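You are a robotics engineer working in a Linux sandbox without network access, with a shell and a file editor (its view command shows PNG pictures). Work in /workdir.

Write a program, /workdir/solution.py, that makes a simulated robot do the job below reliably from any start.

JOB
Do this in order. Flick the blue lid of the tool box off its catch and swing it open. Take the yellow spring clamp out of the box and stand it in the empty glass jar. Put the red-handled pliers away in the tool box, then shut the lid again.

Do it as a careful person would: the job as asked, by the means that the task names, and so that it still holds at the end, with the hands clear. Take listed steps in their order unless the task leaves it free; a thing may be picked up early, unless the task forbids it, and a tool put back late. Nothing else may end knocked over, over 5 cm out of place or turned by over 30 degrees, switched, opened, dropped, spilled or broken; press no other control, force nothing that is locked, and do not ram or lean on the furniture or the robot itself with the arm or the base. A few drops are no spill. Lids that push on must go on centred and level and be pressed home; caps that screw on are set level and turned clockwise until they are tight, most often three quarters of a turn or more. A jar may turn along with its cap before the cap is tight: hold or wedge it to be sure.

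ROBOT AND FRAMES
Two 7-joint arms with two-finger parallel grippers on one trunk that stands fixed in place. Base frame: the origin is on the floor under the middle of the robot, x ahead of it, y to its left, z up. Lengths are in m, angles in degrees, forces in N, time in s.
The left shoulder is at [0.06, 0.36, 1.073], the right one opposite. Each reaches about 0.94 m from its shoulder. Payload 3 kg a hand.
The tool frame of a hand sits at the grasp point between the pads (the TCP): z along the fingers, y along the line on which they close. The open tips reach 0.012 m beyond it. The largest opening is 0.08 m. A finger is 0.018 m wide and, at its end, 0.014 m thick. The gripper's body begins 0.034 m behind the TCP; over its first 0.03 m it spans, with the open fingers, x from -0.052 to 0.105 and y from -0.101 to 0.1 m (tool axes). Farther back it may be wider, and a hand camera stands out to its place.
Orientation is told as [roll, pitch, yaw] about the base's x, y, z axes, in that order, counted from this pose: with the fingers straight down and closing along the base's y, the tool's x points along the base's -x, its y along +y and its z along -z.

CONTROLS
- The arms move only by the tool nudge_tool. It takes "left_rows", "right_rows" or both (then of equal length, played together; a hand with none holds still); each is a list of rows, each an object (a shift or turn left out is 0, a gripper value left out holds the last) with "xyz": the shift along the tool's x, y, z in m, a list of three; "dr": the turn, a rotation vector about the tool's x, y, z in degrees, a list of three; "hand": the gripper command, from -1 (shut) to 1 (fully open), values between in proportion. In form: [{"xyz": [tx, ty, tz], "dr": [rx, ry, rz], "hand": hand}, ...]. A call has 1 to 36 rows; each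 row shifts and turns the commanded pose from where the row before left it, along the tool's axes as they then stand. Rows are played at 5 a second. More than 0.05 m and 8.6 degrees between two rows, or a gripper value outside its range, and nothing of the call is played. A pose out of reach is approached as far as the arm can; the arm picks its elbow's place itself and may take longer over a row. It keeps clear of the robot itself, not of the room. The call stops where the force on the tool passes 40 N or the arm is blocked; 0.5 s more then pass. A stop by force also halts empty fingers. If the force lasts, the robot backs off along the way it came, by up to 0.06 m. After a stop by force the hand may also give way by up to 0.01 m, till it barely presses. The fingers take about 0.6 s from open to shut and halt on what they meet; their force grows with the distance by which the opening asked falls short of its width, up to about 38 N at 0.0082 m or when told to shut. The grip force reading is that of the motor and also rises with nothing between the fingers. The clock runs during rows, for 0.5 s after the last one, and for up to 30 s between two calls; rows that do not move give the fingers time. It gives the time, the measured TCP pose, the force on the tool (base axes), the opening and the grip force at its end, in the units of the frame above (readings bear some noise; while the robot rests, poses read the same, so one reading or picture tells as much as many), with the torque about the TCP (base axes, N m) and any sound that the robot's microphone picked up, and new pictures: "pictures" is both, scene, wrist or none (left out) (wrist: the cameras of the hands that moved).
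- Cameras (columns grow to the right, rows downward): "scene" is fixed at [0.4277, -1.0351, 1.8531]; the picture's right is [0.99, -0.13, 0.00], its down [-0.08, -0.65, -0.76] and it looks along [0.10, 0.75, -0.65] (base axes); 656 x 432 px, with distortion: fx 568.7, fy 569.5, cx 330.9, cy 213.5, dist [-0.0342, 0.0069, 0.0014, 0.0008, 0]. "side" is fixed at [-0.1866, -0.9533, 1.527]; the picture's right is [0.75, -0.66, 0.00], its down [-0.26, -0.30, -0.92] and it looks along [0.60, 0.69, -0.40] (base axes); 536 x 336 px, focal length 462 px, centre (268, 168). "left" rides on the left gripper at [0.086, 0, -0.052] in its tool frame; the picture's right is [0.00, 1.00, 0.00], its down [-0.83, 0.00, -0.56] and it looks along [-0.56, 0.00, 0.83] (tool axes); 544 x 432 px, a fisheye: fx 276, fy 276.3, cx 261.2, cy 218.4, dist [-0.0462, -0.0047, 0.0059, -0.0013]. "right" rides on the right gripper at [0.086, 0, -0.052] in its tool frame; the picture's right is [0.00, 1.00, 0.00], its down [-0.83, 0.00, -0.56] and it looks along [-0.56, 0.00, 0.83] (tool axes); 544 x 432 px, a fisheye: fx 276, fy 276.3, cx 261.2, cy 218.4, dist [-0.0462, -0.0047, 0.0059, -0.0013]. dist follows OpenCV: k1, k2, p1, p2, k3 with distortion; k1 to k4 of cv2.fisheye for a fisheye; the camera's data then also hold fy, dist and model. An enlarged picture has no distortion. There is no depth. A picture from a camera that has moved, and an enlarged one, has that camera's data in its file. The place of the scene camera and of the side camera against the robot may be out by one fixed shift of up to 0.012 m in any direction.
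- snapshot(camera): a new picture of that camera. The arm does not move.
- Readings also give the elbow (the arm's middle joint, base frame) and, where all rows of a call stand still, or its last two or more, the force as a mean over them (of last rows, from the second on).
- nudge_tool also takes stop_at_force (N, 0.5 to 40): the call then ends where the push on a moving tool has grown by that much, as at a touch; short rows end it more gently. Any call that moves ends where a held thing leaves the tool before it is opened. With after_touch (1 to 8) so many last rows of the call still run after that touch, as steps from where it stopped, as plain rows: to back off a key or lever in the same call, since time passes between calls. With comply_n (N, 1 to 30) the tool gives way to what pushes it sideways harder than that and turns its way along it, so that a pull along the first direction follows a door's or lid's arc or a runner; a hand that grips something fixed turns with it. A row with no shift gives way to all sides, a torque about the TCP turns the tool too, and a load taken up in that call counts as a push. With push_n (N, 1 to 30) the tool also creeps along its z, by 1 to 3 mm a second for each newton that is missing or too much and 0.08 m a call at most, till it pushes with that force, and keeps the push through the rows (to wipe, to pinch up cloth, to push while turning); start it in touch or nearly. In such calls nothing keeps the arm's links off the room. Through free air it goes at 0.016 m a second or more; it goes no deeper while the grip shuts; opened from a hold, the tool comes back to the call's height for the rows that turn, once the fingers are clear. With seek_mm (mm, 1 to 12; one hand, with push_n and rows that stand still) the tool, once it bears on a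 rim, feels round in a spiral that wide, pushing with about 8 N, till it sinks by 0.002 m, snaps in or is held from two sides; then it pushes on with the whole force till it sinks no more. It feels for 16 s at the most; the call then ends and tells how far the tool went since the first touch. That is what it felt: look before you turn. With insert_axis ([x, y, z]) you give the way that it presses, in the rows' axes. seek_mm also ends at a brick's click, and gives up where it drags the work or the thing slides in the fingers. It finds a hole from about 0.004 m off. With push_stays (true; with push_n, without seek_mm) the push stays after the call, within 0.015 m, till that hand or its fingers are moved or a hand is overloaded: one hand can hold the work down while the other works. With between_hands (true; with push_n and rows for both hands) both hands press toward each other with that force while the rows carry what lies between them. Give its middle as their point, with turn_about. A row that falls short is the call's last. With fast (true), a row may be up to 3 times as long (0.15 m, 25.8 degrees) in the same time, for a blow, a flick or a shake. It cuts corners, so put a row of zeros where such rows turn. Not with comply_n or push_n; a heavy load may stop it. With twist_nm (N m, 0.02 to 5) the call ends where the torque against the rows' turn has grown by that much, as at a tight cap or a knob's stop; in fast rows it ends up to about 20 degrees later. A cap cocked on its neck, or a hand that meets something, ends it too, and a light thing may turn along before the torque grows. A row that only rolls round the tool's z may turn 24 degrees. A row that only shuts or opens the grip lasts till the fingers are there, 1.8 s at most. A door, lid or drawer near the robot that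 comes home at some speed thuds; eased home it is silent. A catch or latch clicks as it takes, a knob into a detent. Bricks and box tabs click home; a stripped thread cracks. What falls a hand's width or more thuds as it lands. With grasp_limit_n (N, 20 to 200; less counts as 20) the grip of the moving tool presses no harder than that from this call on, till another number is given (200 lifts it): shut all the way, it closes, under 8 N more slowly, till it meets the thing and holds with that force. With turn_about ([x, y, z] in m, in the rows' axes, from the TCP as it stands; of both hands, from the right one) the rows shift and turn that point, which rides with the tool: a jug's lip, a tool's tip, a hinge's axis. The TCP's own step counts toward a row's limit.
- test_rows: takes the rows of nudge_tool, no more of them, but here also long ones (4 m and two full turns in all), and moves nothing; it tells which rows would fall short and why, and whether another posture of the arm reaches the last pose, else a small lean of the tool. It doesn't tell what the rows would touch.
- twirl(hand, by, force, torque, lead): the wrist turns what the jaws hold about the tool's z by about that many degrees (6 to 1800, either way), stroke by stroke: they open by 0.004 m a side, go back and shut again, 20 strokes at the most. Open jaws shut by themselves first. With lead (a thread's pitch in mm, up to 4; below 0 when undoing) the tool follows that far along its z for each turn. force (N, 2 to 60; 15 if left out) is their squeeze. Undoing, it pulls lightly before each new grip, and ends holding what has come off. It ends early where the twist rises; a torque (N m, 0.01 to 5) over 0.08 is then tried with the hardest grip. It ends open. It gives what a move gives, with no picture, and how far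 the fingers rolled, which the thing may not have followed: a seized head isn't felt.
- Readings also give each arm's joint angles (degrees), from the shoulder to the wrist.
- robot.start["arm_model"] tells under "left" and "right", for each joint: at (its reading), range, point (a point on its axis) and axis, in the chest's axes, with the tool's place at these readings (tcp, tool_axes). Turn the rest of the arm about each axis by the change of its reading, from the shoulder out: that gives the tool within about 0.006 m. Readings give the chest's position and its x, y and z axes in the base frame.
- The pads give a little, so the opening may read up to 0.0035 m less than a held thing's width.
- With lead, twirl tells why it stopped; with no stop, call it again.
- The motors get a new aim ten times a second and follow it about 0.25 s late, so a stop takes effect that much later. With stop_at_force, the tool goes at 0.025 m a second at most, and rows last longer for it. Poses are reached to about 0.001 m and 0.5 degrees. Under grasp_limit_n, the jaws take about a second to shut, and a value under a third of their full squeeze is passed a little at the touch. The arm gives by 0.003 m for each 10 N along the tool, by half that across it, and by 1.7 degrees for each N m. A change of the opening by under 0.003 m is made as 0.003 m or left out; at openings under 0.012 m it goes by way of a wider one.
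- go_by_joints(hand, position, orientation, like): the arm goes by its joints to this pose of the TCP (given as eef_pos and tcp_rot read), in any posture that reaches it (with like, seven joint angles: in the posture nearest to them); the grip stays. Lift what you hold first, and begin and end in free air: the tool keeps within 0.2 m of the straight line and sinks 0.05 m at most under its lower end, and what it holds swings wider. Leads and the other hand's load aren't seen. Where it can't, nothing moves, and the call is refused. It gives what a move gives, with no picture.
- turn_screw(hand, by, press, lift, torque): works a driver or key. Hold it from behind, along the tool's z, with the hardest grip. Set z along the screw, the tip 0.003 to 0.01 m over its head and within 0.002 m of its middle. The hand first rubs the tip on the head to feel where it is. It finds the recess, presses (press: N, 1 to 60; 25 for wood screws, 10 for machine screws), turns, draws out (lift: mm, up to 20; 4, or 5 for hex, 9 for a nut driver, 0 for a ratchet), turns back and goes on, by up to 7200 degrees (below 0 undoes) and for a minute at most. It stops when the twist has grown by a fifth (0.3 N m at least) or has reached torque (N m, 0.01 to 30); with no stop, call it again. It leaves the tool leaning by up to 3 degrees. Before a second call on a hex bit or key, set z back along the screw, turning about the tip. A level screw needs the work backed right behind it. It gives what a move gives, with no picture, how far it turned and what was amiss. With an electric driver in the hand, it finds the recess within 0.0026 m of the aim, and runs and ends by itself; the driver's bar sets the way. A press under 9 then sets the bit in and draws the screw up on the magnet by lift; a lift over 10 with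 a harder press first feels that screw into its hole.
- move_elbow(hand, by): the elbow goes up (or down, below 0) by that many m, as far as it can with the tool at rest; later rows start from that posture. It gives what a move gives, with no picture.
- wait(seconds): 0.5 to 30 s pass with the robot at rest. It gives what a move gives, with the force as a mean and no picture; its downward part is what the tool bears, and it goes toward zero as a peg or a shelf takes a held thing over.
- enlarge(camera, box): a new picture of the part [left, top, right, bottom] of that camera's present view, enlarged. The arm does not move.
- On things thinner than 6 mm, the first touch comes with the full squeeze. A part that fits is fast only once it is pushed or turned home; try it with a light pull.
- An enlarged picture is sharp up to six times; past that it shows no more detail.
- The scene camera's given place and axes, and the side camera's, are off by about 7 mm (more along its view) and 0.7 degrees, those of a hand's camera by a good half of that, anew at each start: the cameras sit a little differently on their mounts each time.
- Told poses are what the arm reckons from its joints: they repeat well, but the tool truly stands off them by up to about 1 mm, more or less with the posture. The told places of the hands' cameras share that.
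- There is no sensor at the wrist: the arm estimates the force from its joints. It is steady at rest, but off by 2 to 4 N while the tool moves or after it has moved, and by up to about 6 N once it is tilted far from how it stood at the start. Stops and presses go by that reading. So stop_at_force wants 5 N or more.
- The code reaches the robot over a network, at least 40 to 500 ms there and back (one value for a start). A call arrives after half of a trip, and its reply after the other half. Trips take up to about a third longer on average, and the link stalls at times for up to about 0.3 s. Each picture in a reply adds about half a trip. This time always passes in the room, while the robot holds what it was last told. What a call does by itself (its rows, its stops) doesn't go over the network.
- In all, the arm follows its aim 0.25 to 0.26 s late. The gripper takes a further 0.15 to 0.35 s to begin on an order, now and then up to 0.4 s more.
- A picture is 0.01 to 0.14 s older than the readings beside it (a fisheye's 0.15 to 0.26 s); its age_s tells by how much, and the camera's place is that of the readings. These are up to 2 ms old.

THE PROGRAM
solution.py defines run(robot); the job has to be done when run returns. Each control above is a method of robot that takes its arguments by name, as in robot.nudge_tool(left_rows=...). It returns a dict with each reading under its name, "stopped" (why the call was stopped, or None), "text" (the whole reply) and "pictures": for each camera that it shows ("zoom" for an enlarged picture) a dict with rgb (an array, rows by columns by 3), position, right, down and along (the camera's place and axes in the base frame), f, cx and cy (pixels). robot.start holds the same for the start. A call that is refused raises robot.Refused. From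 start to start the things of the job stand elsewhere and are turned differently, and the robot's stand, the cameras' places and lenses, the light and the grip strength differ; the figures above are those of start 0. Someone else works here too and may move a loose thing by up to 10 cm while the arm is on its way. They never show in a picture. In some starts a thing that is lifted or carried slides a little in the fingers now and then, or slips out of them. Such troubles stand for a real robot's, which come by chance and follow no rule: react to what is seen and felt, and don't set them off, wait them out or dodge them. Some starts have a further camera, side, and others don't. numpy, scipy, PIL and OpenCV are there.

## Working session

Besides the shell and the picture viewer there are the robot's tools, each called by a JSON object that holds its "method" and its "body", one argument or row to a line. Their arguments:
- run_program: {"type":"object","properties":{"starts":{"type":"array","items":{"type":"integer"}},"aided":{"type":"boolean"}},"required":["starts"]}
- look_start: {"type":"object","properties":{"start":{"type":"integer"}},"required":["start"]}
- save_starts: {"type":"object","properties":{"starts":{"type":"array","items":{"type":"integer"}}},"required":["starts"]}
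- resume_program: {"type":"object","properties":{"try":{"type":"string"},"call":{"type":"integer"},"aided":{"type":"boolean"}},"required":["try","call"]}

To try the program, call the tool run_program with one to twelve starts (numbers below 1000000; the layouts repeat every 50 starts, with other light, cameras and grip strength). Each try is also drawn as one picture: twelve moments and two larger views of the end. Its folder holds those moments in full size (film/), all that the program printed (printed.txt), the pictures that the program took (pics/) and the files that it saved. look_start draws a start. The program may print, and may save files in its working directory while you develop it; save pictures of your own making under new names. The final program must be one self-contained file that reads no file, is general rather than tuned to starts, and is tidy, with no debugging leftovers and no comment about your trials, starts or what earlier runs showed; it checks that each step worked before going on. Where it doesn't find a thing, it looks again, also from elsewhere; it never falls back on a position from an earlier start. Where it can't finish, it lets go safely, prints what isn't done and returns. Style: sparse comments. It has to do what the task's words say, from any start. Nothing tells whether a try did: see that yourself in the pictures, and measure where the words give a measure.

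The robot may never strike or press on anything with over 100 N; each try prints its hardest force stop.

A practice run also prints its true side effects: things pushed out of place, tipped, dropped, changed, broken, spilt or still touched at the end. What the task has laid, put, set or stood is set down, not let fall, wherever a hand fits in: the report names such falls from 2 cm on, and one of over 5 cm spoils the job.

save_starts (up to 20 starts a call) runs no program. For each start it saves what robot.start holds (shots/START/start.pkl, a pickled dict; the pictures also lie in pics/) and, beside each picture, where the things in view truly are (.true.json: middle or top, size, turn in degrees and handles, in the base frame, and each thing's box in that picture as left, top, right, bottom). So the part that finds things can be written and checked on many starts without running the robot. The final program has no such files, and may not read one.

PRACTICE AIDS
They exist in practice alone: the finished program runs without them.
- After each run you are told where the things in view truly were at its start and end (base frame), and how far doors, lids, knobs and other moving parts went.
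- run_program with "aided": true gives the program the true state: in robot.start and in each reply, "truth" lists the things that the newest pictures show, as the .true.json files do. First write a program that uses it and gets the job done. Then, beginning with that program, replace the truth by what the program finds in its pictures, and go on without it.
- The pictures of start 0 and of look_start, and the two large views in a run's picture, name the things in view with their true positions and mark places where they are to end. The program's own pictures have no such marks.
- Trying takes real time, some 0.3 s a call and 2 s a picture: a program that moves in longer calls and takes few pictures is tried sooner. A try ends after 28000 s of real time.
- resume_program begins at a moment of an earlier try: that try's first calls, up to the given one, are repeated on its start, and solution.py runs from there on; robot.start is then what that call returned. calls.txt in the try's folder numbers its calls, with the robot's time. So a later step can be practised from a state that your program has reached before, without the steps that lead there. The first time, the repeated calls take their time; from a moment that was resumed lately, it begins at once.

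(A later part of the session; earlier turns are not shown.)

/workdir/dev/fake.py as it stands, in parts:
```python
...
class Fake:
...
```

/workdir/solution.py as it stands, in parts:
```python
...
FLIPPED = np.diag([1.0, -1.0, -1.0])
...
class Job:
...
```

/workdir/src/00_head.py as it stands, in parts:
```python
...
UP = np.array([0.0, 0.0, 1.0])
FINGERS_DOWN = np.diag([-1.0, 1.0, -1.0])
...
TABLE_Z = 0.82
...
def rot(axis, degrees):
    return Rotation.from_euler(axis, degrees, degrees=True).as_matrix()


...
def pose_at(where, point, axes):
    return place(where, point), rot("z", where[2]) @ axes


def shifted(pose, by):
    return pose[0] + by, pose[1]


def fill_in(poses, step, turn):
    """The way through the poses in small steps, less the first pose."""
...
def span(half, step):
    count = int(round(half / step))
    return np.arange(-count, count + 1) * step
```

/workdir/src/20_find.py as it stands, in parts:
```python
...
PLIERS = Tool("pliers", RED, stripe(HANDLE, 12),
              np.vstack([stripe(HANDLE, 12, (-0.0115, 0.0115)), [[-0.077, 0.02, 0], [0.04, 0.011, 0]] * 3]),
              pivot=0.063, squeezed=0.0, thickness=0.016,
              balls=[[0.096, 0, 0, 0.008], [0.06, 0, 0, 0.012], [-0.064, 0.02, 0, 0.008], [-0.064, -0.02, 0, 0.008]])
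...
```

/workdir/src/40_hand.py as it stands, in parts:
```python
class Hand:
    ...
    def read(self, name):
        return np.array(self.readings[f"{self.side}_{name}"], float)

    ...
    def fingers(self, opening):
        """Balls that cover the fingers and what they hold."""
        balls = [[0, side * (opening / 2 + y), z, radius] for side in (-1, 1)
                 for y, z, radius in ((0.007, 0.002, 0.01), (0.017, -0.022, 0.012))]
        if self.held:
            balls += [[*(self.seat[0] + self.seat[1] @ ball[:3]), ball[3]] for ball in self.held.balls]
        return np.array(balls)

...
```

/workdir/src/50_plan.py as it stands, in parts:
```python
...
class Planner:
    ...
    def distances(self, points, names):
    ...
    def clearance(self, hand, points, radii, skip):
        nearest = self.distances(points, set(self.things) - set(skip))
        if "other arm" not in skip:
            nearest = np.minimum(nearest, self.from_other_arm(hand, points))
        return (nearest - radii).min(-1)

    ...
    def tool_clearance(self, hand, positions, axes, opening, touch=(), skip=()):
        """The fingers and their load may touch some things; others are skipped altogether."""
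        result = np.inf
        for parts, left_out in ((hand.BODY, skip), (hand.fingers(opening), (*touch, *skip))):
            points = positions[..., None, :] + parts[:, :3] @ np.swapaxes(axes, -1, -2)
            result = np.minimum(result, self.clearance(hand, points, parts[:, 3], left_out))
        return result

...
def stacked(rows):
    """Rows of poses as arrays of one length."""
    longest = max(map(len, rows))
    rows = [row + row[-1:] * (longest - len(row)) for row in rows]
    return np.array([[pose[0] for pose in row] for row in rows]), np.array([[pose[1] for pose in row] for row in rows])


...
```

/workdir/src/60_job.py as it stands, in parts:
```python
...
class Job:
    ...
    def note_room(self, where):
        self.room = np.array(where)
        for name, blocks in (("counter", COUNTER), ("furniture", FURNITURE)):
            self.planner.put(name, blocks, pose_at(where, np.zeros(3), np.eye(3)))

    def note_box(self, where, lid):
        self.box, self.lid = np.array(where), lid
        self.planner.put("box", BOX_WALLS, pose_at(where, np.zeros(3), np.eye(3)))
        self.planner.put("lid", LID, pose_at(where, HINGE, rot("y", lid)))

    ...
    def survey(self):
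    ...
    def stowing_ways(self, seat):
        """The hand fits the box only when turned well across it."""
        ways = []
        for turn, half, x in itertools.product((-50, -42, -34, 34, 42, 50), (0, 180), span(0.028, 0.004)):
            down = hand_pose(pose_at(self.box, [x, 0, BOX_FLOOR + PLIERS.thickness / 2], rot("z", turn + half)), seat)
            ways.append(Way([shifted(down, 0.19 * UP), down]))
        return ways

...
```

```bash
cd /workdir && cat > /tmp/t.py <<'E'
import sys; sys.argv=['x']
exec(open('/workdir/dev/fake.py').read())
R=Fake(45,False); R.notes=[]
job=Job(R); job.survey(); job.note_room(R.box); job.note_box(R.box+[-0.014,0,0],105)
P=job.planner; h=job.hands[1]; where=R.pl; print(where)
away=-1
for lean, skew, (x, y) in itertools.product((22,26, 30), span(10, 10), ((0.032, 0.036), (0.05, 0.033))):
    axes = rot("z", skew) @ rot("x", -away * lean) @ rot("z", 90 * away) @ FLIPPED
    st=pose_at(where, [x, -away * y, TABLE_Z + 0.018], axes)
    poses=[shifted(st,0.15*UP)]+fill_in([shifted(st,0.15*UP),st],0.01,5)
    p,a=stacked([poses])
    parts=np.vstack([h.BODY,h.fingers(0.04)])
    pts=p[0][:,None]+parts[:,:3]@np.swapaxes(a[0],1,2)
    d=(P.distances(pts,['box','counter'])-parts[:,3]).min(0)
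    print(lean,skew,x,st[0],st[1][:,2],(d*1000).round().astype(int))
h.held=PLIERS
for lean in (0,10,20,32,-10,-20,-32):
  for side in (0,180):
    axes=rot('y',lean)@rot('z',side)@FLIPPED; h.seat=(axes.T@UP*-0.006,axes.T)
    ways=job.stowing_ways(h.seat)
    p,a=stacked([w.poses[:1]+fill_in(w.poses,0.02,15) for w in ways])
    c=P.tool_clearance(h,p,a,0.05,('counter',),('other arm',)).min(1); k=c.argmax()
    print(lean,side,round(c[k]*1000,1),ways[k].poses[1][0]-[*job.box[:2],0],Rotation.from_matrix(ways[k].poses[1][1]@FINGERS_DOWN).as_euler('xyz',degrees=True))
E
python /tmp/t.py
```

```text
[   0.6309    0.2486 -171.    ]
22 -10 0.032 [0.6049 0.208  0.838 ] [-0.0065 -0.3745 -0.9272] [ 16  27   5  18   4  17   3  17   3  16 -12 -12 -13  23  58   1   8   0   7]
22 -10 0.05 [0.5867 0.2082 0.838 ] [-0.0065 -0.3745 -0.9272] [ 30  39   7  20   4  18   4  17   3  16  -5 -12 -13  23  58   2  13   0   7]
22 0 0.032 [0.6049 0.208  0.838 ] [ 0.0586 -0.37   -0.9272] [ 10  20  -2  11   4  17   9  23  15  28 -18 -12  -7  23  58  -4   1   5  13]
22 0 0.05 [0.5867 0.2082 0.838 ] [ 0.0586 -0.37   -0.9272] [ 26  35   3  15   4  17   9  23  15  28  -8 -12  -7  23  58  -3   8   5  13]
22 10 0.032 [0.6049 0.208  0.838 ] [ 0.122  -0.3542 -0.9272] [  5  15  -9   4   3  15  14  27  26  39 -20 -12  -1  23  58  -8  -5   6  19]
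22 10 0.05 [0.5867 0.2082 0.838 ] [ 0.122  -0.3542 -0.9272] [ 23  31  -2  11   3  16  15  27  26  39 -11 -12  -1  23  58  -7   5   6  19]
26 -10 0.032 [0.6049 0.208  0.838 ] [-0.0077 -0.4383 -0.8988] [20 33  9 24  8 24  7 23  7 23 -6 -7 -7 15 52  1  9  0  8]
26 -10 0.05 [0.5867 0.2082 0.838 ] [-0.0077 -0.4383 -0.8988] [32 43 11 26  8 24  8 23  7 23 -1 -7 -7 15 52  2 14  0  8]
26 0 0.032 [0.6049 0.208  0.838 ] [ 0.0686 -0.433  -0.8988] [ 13  26   2  18   8  23  13  29  19  35 -12  -7  -1  15  52  -4   3   4  14]
26 0 0.05 [0.5867 0.2082 0.838 ] [ 0.0686 -0.433  -0.8988] [29 39  6 22  8 23 14 29 19 35 -5 -7 -1 15 52 -3  9  5 14]
26 10 0.032 [0.6049 0.208  0.838 ] [ 0.1427 -0.4145 -0.8988] [  8  20  -5  10   7  21  18  33  30  45 -18  -7   5  15  52  -9  -4   6  20]
26 10 0.05 [0.5867 0.2082 0.838 ] [ 0.1427 -0.4145 -0.8988] [25 35  2 17  7 22 18 33 30 45 -9 -7  5 15 52 -7  6  6 20]
30 -10 0.032 [0.6049 0.208  0.838 ] [-0.0087 -0.4999 -0.866 ] [23 38 13 31 12 30 11 29 11 29  0 -1 -2  7 46  0 11  0  9]
30 -10 0.05 [0.5867 0.2082 0.838 ] [-0.0087 -0.4999 -0.866 ] [35 48 15 32 12 30 12 30 11 29  3 -1 -1  7 46  1 15  0 10]
30 0 0.032 [0.6049 0.208  0.838 ] [ 0.0782 -0.4938 -0.866 ] [16 31  6 24 12 29 17 35 23 41 -6 -1  4  7 46 -4  4  4 16]
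30 0 0.05 [0.5867 0.2082 0.838 ] [ 0.0782 -0.4938 -0.866 ] [31 44 10 28 12 30 17 35 23 41 -1 -1  5  7 46 -3 11  4 16]
30 10 0.032 [0.6049 0.208  0.838 ] [ 0.1628 -0.4728 -0.866 ] [ 11  25  -1  17  10  27  22  39  34  51 -13  -1  10   7  46  -9  -3   6  21]
30 10 0.05 [0.5867 0.2082 0.838 ] [ 0.1628 -0.4728 -0.866 ] [28 40  6 23 10 27 22 39 34 51 -5 -1 10  7 46 -7  7  6 22]
0 0 10.8 [-0.004  0.     0.838] [  0.   0. 138.]
0 180 10.7 [0.004 0.    0.838] [  0.   0. -42.]
10 0 11.1 [-0.012  0.     0.838] [  0. -10. 138.]
10 180 7.9 [-0.008  0.     0.838] [ -0.  10. -42.]
20 0 5.4 [-0.016 -0.     0.838] [  0. -20. 138.]
20 180 6.4 [-0.012  0.     0.838] [ -0.  20. -34.]
32 0 1.5 [-0.028 -0.     0.838] [  0. -32. 130.]
32 180 1.5 [-0.028  0.     0.838] [ -0.  32. -50.]
-10 0 6.7 [ 0.008 -0.     0.838] [  0.  10. 138.]
-10 180 6.7 [ 0.008 -0.     0.838] [  0. -10. -42.]
-20 0 1.9 [0.02  0.    0.838] [  0.  20. 130.]
-20 180 1.9 [0.02  0.    0.838] [  0. -20. -50.]
-32 0 -2.2 [0.024 0.    0.838] [  0.  32. 130.]
-32 180 -2.2 [ 0.024 -0.     0.838] [  0. -32. -50.]
```

```bash
cd /workdir && ls && ls src dev runs && wc -l src/*.py && cat src/00_head.py src/10_view.py
```

```text
dev
pics
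runs
shots
solution.py
src
start0
dev:
base0.py
build.sh
cam.py
e1.py
e10.py
e11.py
e12.py
e13.py
e14.py
e15.py
e16.py
e2.py
e3.py
e4.py
e5.py
e6.py
e7.py
e8.py
e9.py
env.py
fake.py
fakeall.sh
hooks.py
kin.py
lay.py
mont.py
mounts.pkl
summ.py

runs:
004_start0
005_start0
006_start0
007_start0
008_start0
009_start0
010_start0
011_start0
011_start2
011_start7
012_start0
013_start0
014_start0
015_start0
016_start0
017_start0
018_start0
019_start0
020_start0

src:
00_head.py
10_view.py
20_find.py
30_arm.py
40_hand.py
50_plan.py
60_job.py
   89 src/00_head.py
  161 src/10_view.py
  193 src/20_find.py
   89 src/30_arm.py
  100 src/40_hand.py
  147 src/50_plan.py
  463 src/60_job.py
 1242 total
"""Open the tool box, stand its spring clamp in the jar, put the pliers in the box and shut it."""
import itertools
import warnings
from dataclasses import dataclass

import cv2
import numpy as np
from scipy.spatial.distance import cdist
from scipy.spatial.transform import Rotation

warnings.filterwarnings("ignore", message="Gimbal lock")

HANDS = ("right", "left")
UP = np.array([0.0, 0.0, 1.0])
FINGERS_DOWN = np.diag([-1.0, 1.0, -1.0])
FULL_OPENING = 0.08
TABLE_Z = 0.82


class Trouble(Exception):
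    """A step that could not be done."""


class OutOfReach(Trouble):
    """No arm can go the way asked."""


# ---------------------------------------------------------------- geometry

def rot(axis, degrees):
    return Rotation.from_euler(axis, degrees, degrees=True).as_matrix()


def rotvec(degrees):
    return Rotation.from_rotvec(degrees, degrees=True).as_matrix()


def turn_between(a, b):
    return Rotation.from_matrix(a.T @ b).as_rotvec(degrees=True)


def unit(v):
    return v / np.maximum(np.linalg.norm(v, axis=-1, keepdims=True), 1e-12)


def wrap(degrees):
    return (degrees + 180.0) % 360.0 - 180.0


def place(where, points):
    """Points of a thing that stands at where = (x, y, yaw), in the base frame; takes many wheres too."""
    where, points = np.asarray(where, float), np.asarray(points, float)
    x, y, yaw = (where[..., k].reshape(where.shape[:-1] + (1,) * (points.ndim - 1)) for k in range(3))
    cos, sin = np.cos(np.radians(yaw)), np.sin(np.radians(yaw))
    ahead, left, up = np.moveaxis(points, -1, 0)
    return np.stack(np.broadcast_arrays(x + cos * ahead - sin * left, y + sin * ahead + cos * left, up), -1)


def local(where, points):
    return (np.asarray(points, float) - [where[0], where[1], 0.0]) @ rot("z", where[2])


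def pose_at(where, point, axes):
    return place(where, point), rot("z", where[2]) @ axes


def shifted(pose, by):
    return pose[0] + by, pose[1]


def fill_in(poses, step, turn):
    """The way through the poses in small steps, less the first pose."""
    way = []
    for (start, before), (end, after) in itertools.pairwise(poses):
        swing = turn_between(before, after)
        count = int(max(np.linalg.norm(end - start) / step, np.linalg.norm(swing) / turn)) + 1
        way += [(start + (end - start) * k / count, before @ rotvec(swing * k / count)) for k in range(1, count + 1)]
    return way


def lattice(*axes):
    return np.stack(np.meshgrid(*axes, indexing="ij"), -1).reshape(-1, len(axes))


def span(half, step):
    count = int(round(half / step))
    return np.arange(-count, count + 1) * step


# ---------------------------------------------------------------- pictures

class View:
    """A picture with its lens; mount corrects the camera's told place (shift, turn in its axes)."""

    def __init__(self, picture, mount=np.zeros(6)):
        self.rgb = np.asarray(picture["rgb"])
        u, _, v = np.linalg.svd(np.array([picture[k] for k in ("right", "down", "along")], float))
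        self.position = np.array(picture["position"], float) + mount[:3] @ (u @ v)
        self.axes = rotvec(mount[3:]).T @ (u @ v)
        self.focal = np.array([picture["f"], picture.get("fy", picture["f"])], float)
        self.centre = np.array([picture["cx"], picture["cy"]], float)
        self.dist = np.array(picture.get("dist", np.zeros(5)), float)
        self.fisheye = picture.get("model") == "fisheye"
        self.log = np.log(cv2.GaussianBlur(self.rgb.astype(np.float32), (0, 0), 0.8) + 8)
        self.open = np.zeros(self.rgb.shape[:2], np.float32)
        self.open[3:-3, 3:-3] = 1
        if self.fisheye:
            rows, columns = np.indices(self.open.shape)
            self.open *= np.hypot(columns - self.centre[0], rows - self.centre[1]) < 0.96 * self.focal[0]

    def mask_gripper(self, pose, opening):
        def outline(points):
            return self.project(pose[0] + np.array(points) @ pose[1].T).round().astype(np.int32)

        for side in (-1, 1):
            tip = lattice([-0.01, 0.01], side * (opening / 2 + np.array([-0.002, 0.016])), [0.013, -0.005])
            root = lattice([-0.011, 0.011], side * (opening / 2 + np.array([0.005, 0.029])), [-0.02, -0.034])
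            cv2.fillConvexPoly(self.open, cv2.convexHull(outline(np.vstack([tip, root]))), 0)
        body = outline(lattice([0.022], span(0.1, 0.01), [-0.034]))
        cv2.fillPoly(self.open, [np.vstack([body, [[body[-1, 0], 2000], [body[0, 0], 2000]]]).astype(np.int32)], 0)

    def pixels(self, rays):
        k = self.dist
        if self.fisheye:
            side = np.hypot(rays[..., 0], rays[..., 1]) + 1e-12
            angle = np.arctan2(side, rays[..., 2])
            a2 = angle * angle
            scale = angle * (1 + a2 * (k[0] + a2 * (k[1] + a2 * (k[2] + a2 * k[3])))) / side
            return rays[..., :2] * scale[..., None] * self.focal + self.centre
        flat = rays[..., :2] / np.maximum(rays[..., 2:], 1e-3)
        r2 = np.minimum((flat * flat).sum(-1, keepdims=True), 2.0)
        return flat * (1 + r2 * (k[0] + r2 * k[1])) * self.focal + self.centre

    def project(self, points):
        return self.pixels((np.asarray(points, float) - self.position) @ self.axes.T)

    def shows(self, uv):
        return sample(self.open, uv) > 0.5

    def contrast(self, red, green, blue):
        return self.log @ np.array([red, green, blue], np.float32)


def sample(image, uv):
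    flat = np.ascontiguousarray(uv, np.float32).reshape(-1, 2)
    padded = np.pad(flat, ((0, -len(flat) % 256), (0, 0))).reshape(-1, 256, 2)
    values = cv2.remap(image, padded, None, cv2.INTER_LINEAR)
    return values.ravel()[:len(flat)].reshape(uv.shape[:-1])


def best_fit(score, trials, steps, rounds=4):
    """The best of the trials, refined on ever finer lattices, and its score."""
    for k in range(rounds + 1):
        values = np.concatenate([score(part) for part in np.array_split(trials, len(trials) // 4000 + 1)])
        best = trials[values.argmax()]
        trials = best + lattice(*[span(2, 1) * step / 2 ** (k + 1) for step in steps])
    return best, values.max()


def edge(start, end, high_side, count):
    """Points along an edge, each with a neighbour along it and one on its high side."""
    start, end = np.array(start, float), np.array(end, float)
    points = start + np.outer((np.arange(count) + 0.5) / count, end - start)
    return np.stack([points, points + 0.001 * unit(end - start), points + 0.001 * np.array(high_side)], 1)


def both_sides(*edges):
    edges = np.concatenate(edges)
    return np.concatenate([edges, edges * [1, -1, 1]])


def edge_normals(uv):
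    along = unit(uv[..., 1, :] - uv[..., 0, :])
    normal = np.stack([-along[..., 1], along[..., 0]], -1)
    return normal * np.sign(((uv[..., 2, :] - uv[..., 0, :]) * normal).sum(-1, keepdims=True))


def edge_steps(image, uv, reach):
    normal = edge_normals(uv)
    return sample(image, uv[..., 0, :] + reach * normal) - sample(image, uv[..., 0, :] - reach * normal)


def fit_edges(image, pixels_of, guess, sigma, reaches, least, usable=None, either=False, ridge=False):
    """Adjusts the parameters till the edges lie on steps (or ridges) of the image.

    Returns them with the share of the usable edge points that agree."""
    x, sigma = np.array(guess, float), np.array(sigma, float)
    agree = 0.0
    for reach in reaches:
        uv = pixels_of(x)
        at, normal = uv[:, 0], edge_normals(uv)
        ok = np.ones(len(at), bool) if usable is None else usable(at)
        if ok.sum() < 10:
            return x, 0.0
        offsets = span(reach + 2.5, 0.5)
        profile = sample(image, at[:, None] + offsets[:, None] * normal[:, None])
        if ridge:
            answer = profile[:, 5:-5] - (profile[:, :-10] + profile[:, 10:]) / 2
        else:
            answer = profile[:, 8:-2] - profile[:, 2:-8]
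        answer = np.where(np.reshape(either, (-1, 1)), np.abs(answer), answer)
        offsets = offsets[5:-5]
        best = (answer * np.exp(-0.5 * (offsets / reach) ** 2))[:, 1:-1].argmax(1) + 1
        before, peak, after = (answer[np.arange(len(at)), best + d] for d in (-1, 0, 1))
        miss = offsets[best] + np.clip(0.25 * (after - before) / np.maximum(2 * peak - before - after, 1e-6), -1, 1)
        trust = ok * np.clip(peak / least - 0.5, 0, 1)
        slope = np.stack([((pixels_of(x + 0.01 * d)[:, 0] - at) * normal).sum(-1) * 100 for d in np.diag(sigma)], 1)
        step = np.zeros(len(x))
        for scale in (reach, reach / 2, max(reach / 4, 0.7), max(reach / 4, 0.7)):
            weight = trust / (1 + ((miss - slope @ step) / scale) ** 2) ** 2 / 2
            step = np.linalg.solve(slope.T * weight @ slope + np.eye(len(x)),
                                   slope.T @ (weight * miss) - (x - guess) / sigma)
        x += step * sigma
        agree = ((np.abs(miss - slope @ step) < 1.5) & (trust > 0.3)).sum() / ok.sum()
    return x, agree


# ---------------------------------------------------------------- hand cameras

CAMERA_PLACE = np.array([0.0864, 0.0, -0.0517])
CAMERA_AXES = np.array([[0.0, 1.0, 0.0], [-0.827, 0.0, -0.5622], [-0.5622, 0.0, 0.827]])


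def finger_edges(opening):
    """Edges of the fingers in the tool frame, and which of them may be lighter on either side."""
    y = opening / 2
    pad = both_sides(edge([0.0088, y + 0.0092, -0.004], [0.0088, y + 0.0092, 0.0098], [0, 1, 0], 14),
                     edge([0.0075, y + 0.008, -0.0046], [-0.008, y + 0.008, -0.0046], [0, 1, 0], 12))
    rim = both_sides(edge([0.0088, y + 0.0144, -0.004], [0.0088, y + 0.0144, 0.0098], [0, 1, 0], 6),
                     edge([0.0088, y + 0.001, 0.0108], [0.0088, y + 0.0135, 0.0108], [0, 0, 1], 8),
                     edge([-0.0088, y + 0.001, -0.0046], [-0.0088, y + 0.007, -0.0046], [0, 0, 1], 4),
                     edge([0.0088, y + 0.0166, -0.0062], [0.0088, y + 0.0258, -0.0195], [0, 1, 0], 6))
    return np.concatenate([pad, rim]), np.arange(len(pad) + len(rim)) >= len(pad)


def find_mount(picture, opening):
    """How a hand camera sits off its told place, from where it sees its own fingers."""
    view = View(picture)
    grey = view.contrast(1 / 3, 1 / 3, 1 / 3)
    edges, either = finger_edges(opening)
    rays = (edges - CAMERA_PLACE) @ CAMERA_AXES.T
    shifts = lattice(span(0.0091, 0.0007), span(0.0091, 0.0007), span(0.013, 0.001))
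    steps = edge_steps(grey, view.pixels(rays[::2] - shifts[:, None, None]), 2.0)
    score = np.clip(np.where(either[::2], np.abs(steps), steps), -0.3, 0.3).mean(1)
    guess = np.append(shifts[score.argmax()], 0.0)
    x, agree = fit_edges(grey, lambda x: view.pixels((rays - x[:3]) @ rot("z", x[3])), guess,
                         [0.003, 0.003, 0.003, 0.4], (4, 3, 2, 2), 0.08, either=either)
    return np.array([*x[:3], 0.0, 0.0, x[3]]), agree
```

```bash
cd /workdir && cat src/20_find.py
```

```text
# ---------------------------------------------------------------- the box
# Its frame: x from the catch to the hinge, origin on the floor under its middle.

HINGE = np.array([0.106, 0.0, 0.944])
TAB = np.array([-0.213, 0.0, 0.006])
BOX_FLOOR, BOX_RIM, WIDE_OPEN = 0.824, 0.943, 105.0
BLUE, RED, YELLOW, GREEN = (-1, 0, 1), (1, -2, 1), (-1, 2, -1), (-1, 1, 0)

PLATE_EDGES = both_sides(edge([-0.2147, 0.0925, 0.004], [-0.2147, 0.0925, 0.019], [0, -1, 0], 6),
                         edge([-0.2147, 0.130, 0.004], [-0.2147, 0.130, 0.019], [0, 1, 0], 6),
                         edge([-0.2147, 0.097, 0.021], [-0.2147, 0.127, 0.021], [0, 0, 1], 8))
SEAM_EDGES = both_sides(edge([-0.2095, 0.04, 0.0005], [-0.2095, 0.086, 0.0005], [0, 0, 1], 6),
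                        edge([-0.2095, 0.145, 0.0005], [-0.2095, 0.18, 0.0005], [0, 0, 1], 4))
SKIRT_EDGES = both_sides(edge([-0.19, 0.197, 0], [-0.02, 0.197, 0], [0, -1, 0], 8))
RIM_EDGES = both_sides(edge([-0.085, 0.196, BOX_RIM], [0.085, 0.196, BOX_RIM], [0, -1, 0], 12),
                       edge([-0.1005, 0.0, BOX_RIM], [-0.1005, 0.08, BOX_RIM], [1, 0, 0], 8),
                       edge([-0.1005, 0.15, BOX_RIM], [-0.1005, 0.18, BOX_RIM], [1, 0, 0], 4))
NO_EDGES = np.zeros((0, 3, 3))
FROM_FRONT = (NO_EDGES, np.concatenate([PLATE_EDGES, SEAM_EDGES]))
FROM_ABOVE = (RIM_EDGES, SKIRT_EDGES)
OVER_OPEN_LID = (NO_EDGES, np.concatenate([PLATE_EDGES, SKIRT_EDGES]))


def on_lid(points, angle):
    return HINGE + np.asarray(points) @ rot("y", angle).T


def find_shut_box(views):
    """Roughly where the box stands, from the blue of its lid."""
    inner = lattice(span(0.088, 0.022), span(0.18, 0.03), [0.975])
    inner = inner[(np.abs(inner[:, :2]) > [0.08, 0.17]).any(1)]
    outer = inner * [0.116 / 0.088, 0.21 / 0.18, 1]
    masks = [cv2.GaussianBlur(np.clip(view.contrast(*BLUE) * 3, 0, 1), (0, 0), 1.5) for view in views]

    def score(trials):
        total = 0
        for view, mask in zip(views, masks):
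            uv_in, uv_out = view.project(place(trials, inner)), view.project(place(trials, outer))
            total = total + ((sample(mask, uv_in) - sample(mask, uv_out)) * view.shows(uv_in)).mean(1)
        return total / len(views)

    trials = lattice(0.55 + span(0.35, 0.025), span(0.8, 0.025), span(90, 15))
    trials = trials[np.abs(np.degrees(np.arctan2(trials[:, 1], trials[:, 0])) - trials[:, 2]) < 45]
    return best_fit(score, trials, [0.025, 0.025, 15])


def fit_box(view, where, angle, edges, reach):
    """The box's place and its lid's angle, and how well the picture agrees."""
    image = view.contrast(*BLUE)
    smooth = cv2.GaussianBlur(image, (0, 0), 2)

    def points(lid_angle):
        return np.concatenate([edges[0], on_lid(edges[1], lid_angle)])

    def score(trials):
        uv = view.project(place(trials, points(angle)))
        return (np.clip(edge_steps(smooth, uv, 4.0), -0.4, 0.4) * view.shows(uv[..., 0, :])).mean(1)

    step = 0.004 if reach < 0.05 else 0.006
    trials = where + lattice(span(reach, step), span(reach, step), span(4 + 80 * reach, 2))
    rough, _ = best_fit(score, trials, [step, step, 2], 1)
    x, agree = fit_edges(image, lambda x: view.project(place(x[:3], points(x[3]))), [*rough, angle],
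                         [0.01, 0.01, 3, 0.4 if len(edges[0]) else 3], (12, 8, 5, 3, 3), 0.15, view.shows)
    return x[:3], x[3], agree


# ---------------------------------------------------------------- the jar

JAR_RIM, JAR_FLOOR = 0.932, 0.828


def ring(radius, z, count):
    turn = np.linspace(0, 2 * np.pi, count, endpoint=False)
    return np.stack([radius * np.cos(turn), radius * np.sin(turn), np.full(count, z)], -1)


def find_jar(view, trials, step):
    """The best of these places for the jar, from the green rings at its neck and foot."""
    green = view.contrast(*GREEN)
    size = 0.003 * view.focal[0] / np.linalg.norm([*trials.mean(0), JAR_RIM] - view.position)
    ridges = np.clip(cv2.GaussianBlur(green, (0, 0), max(0.4 * size, 0.5)) - cv2.GaussianBlur(green, (0, 0), 2 * size), -0.15, 0.15)
    rings = np.vstack([ring(0.032, 0.931, 36), ring(0.0335, 0.922, 24), ring(0.039, 0.824, 24)])

    def score(trials):
        uv = view.project(rings + np.pad(trials, ((0, 0), (0, 1)))[:, None])
        shown = view.shows(uv)
        return (sample(ridges, uv) * shown).sum(1) / np.maximum(shown.sum(1), 30)

    return best_fit(score, trials, [step, step], 3)


# ---------------------------------------------------------------- the pliers and the clamp
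# Their frames: x toward the jaws, origin where the fingers take them.

@dataclass
class Tool:
    """How a tool looks: points on its coloured parts and plain ones beside them, for one of its halves."""
    name: str
    colour: tuple
    coloured: np.ndarray
    plain: np.ndarray
    pivot: float
    squeezed: float
    thickness: float
    balls: list

    def marks(self, squeeze=0.0):
        pivot = np.array([self.pivot, 0, 0])
        halves = ((points - pivot) @ rot("z", squeeze).T + pivot for points in (self.coloured, self.plain))
        return [np.vstack([half, half * [1, -1, 1]]) for half in halves]


def stripe(path, count, aside=(0.0,)):
    x = np.linspace(path[0][0], path[-1][0], count)
    y = np.interp(x, *np.transpose(path))
    return np.vstack([np.stack([x, y + shift, 0 * x], -1) for shift in aside])


HANDLE = [(-0.066, 0.02), (-0.015, 0.019), (0.029, 0.013)]
SLEEVE, PAD = [(-0.038, 0.0395), (0.004, 0.0345)], [(0.091, 0.004), (0.105, 0.004)]
PLIERS = Tool("pliers", RED, stripe(HANDLE, 12),
              np.vstack([stripe(HANDLE, 12, (-0.0115, 0.0115)), [[-0.077, 0.02, 0], [0.04, 0.011, 0]] * 3]),
              pivot=0.063, squeezed=0.0, thickness=0.016,
              balls=[[0.096, 0, 0, 0.008], [0.06, 0, 0, 0.012], [-0.064, 0.02, 0, 0.008], [-0.064, -0.02, 0, 0.008]])
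CLAMP = Tool("clamp", YELLOW, np.vstack([stripe(SLEEVE, 6), stripe(PAD, 4)]),
             np.vstack([stripe(SLEEVE, 6, (-0.009, 0.009)), stripe(PAD, 4, (0.008,)),
                        [[0.112, 0.004, 0], [0.083, 0.004, 0], [0.012, 0.034, 0]] * 2]),
             pivot=0.042, squeezed=4.3, thickness=0.023,
             balls=[[0.098, 0, 0, 0.012], [0.07, 0.016, 0, 0.012], [0.07, -0.016, 0, 0.012]])
CLAMP_TIP = np.array([0.108, 0.0, 0.0])
STANDING = np.array([[0.0, 0.0, -1.0], [0.0, -1.0, 0.0], [-1.0, 0.0, 0.0]])


def colour_mask(view, colour, distance):
    blur = max(0.0012 * view.focal[0] / distance, 0.6)
    return cv2.GaussianBlur(np.clip((view.contrast(*colour) - 0.25) / 0.45, 0, 1), (0, 0), blur)


def mark_score(view, mask, coloured, plain):
    return sample(mask, view.project(coloured)).mean(-1) - sample(mask, view.project(plain)).mean(-1)


def find_lying(view, tool, floor, spots):
    """Where the tool lies flat on this floor over one of the spots, and how well it matches."""
    z = floor + 0.6 * tool.thickness
    mask = colour_mask(view, tool.colour, view.position[2] - z)
    coloured, plain = (points + z * UP for points in tool.marks())
    uv = view.project(np.column_stack([spots, np.full(len(spots), z)]))
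    hits = spots[(sample(mask, uv) > 0.4) & view.shows(uv)]
    if not len(hits):
        return None, 0.0
    yaws = np.arange(0, 360, 8.0)
    offsets = place(np.outer(yaws, UP), tool.coloured[::3])
    offsets[..., 2] = -yaws[:, None]
    trials = (np.pad(hits[::len(hits) // 300 + 1], ((0, 0), (0, 1)))[:, None, None] - offsets).reshape(-1, 3)
    return best_fit(lambda t: mark_score(view, mask, place(t, coloured), place(t, plain)), trials, [0.006, 0.006, 6])


def find_held(view, tool, pose, guess):
    """How the tool sits in the hand (its origin and axes in the tool frame), and how well it matches."""
    mask = colour_mask(view, tool.colour, 0.11)
    coloured, plain = tool.marks(tool.squeezed)

    def seats(trials):
        axes = Rotation.from_euler("YZ", trials[:, :2], degrees=True).as_matrix()
        return guess[0] + trials[:, 2:3] * (guess[1] @ axes)[..., 0] + trials[:, 3:] * (guess[1] @ axes)[..., 2], guess[1] @ axes

    def score(trials):
        origin, axes = seats(trials)
        origin, axes = pose[0] + origin @ pose[1].T, np.swapaxes(pose[1] @ axes, 1, 2)
        match = mark_score(view, mask, origin[:, None] + coloured @ axes, origin[:, None] + plain @ axes)
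        return match - 0.02 * (trials[:, 3] / 0.004) ** 2 - 0.01 * (trials[:, 2] / 0.01) ** 2

    best, match = best_fit(score, lattice(span(100, 4), span(9, 3), span(0.028, 0.004), span(0.004, 0.004)),
                           [4, 3, 0.004, 0.004])
    return tuple(part[0] for part in seats(best[None])), match


def standing_match(view, jar):
    """How well the picture shows the clamp standing jaws down in the jar."""
    mask = colour_mask(view, YELLOW, np.linalg.norm([*jar, JAR_RIM] - view.position))
    coloured, plain = ((points - CLAMP_TIP) @ STANDING.T for points in CLAMP.marks(2.0))

    def score(trials):
        turn = np.swapaxes(Rotation.from_euler("ZY", trials[:, :2], degrees=True).as_matrix(), 1, 2)
        neck = np.array([*jar, JAR_RIM])
        drop = np.outer(trials[:, 2] - JAR_RIM, UP)[:, None]
        return mark_score(view, mask, neck + (coloured + drop) @ turn, neck + (plain + drop) @ turn)

    best, match = best_fit(score, lattice(span(90, 10), span(16, 4), 0.842 + span(0.016, 0.004)), [10, 4, 0.004], 2)
    return match
```

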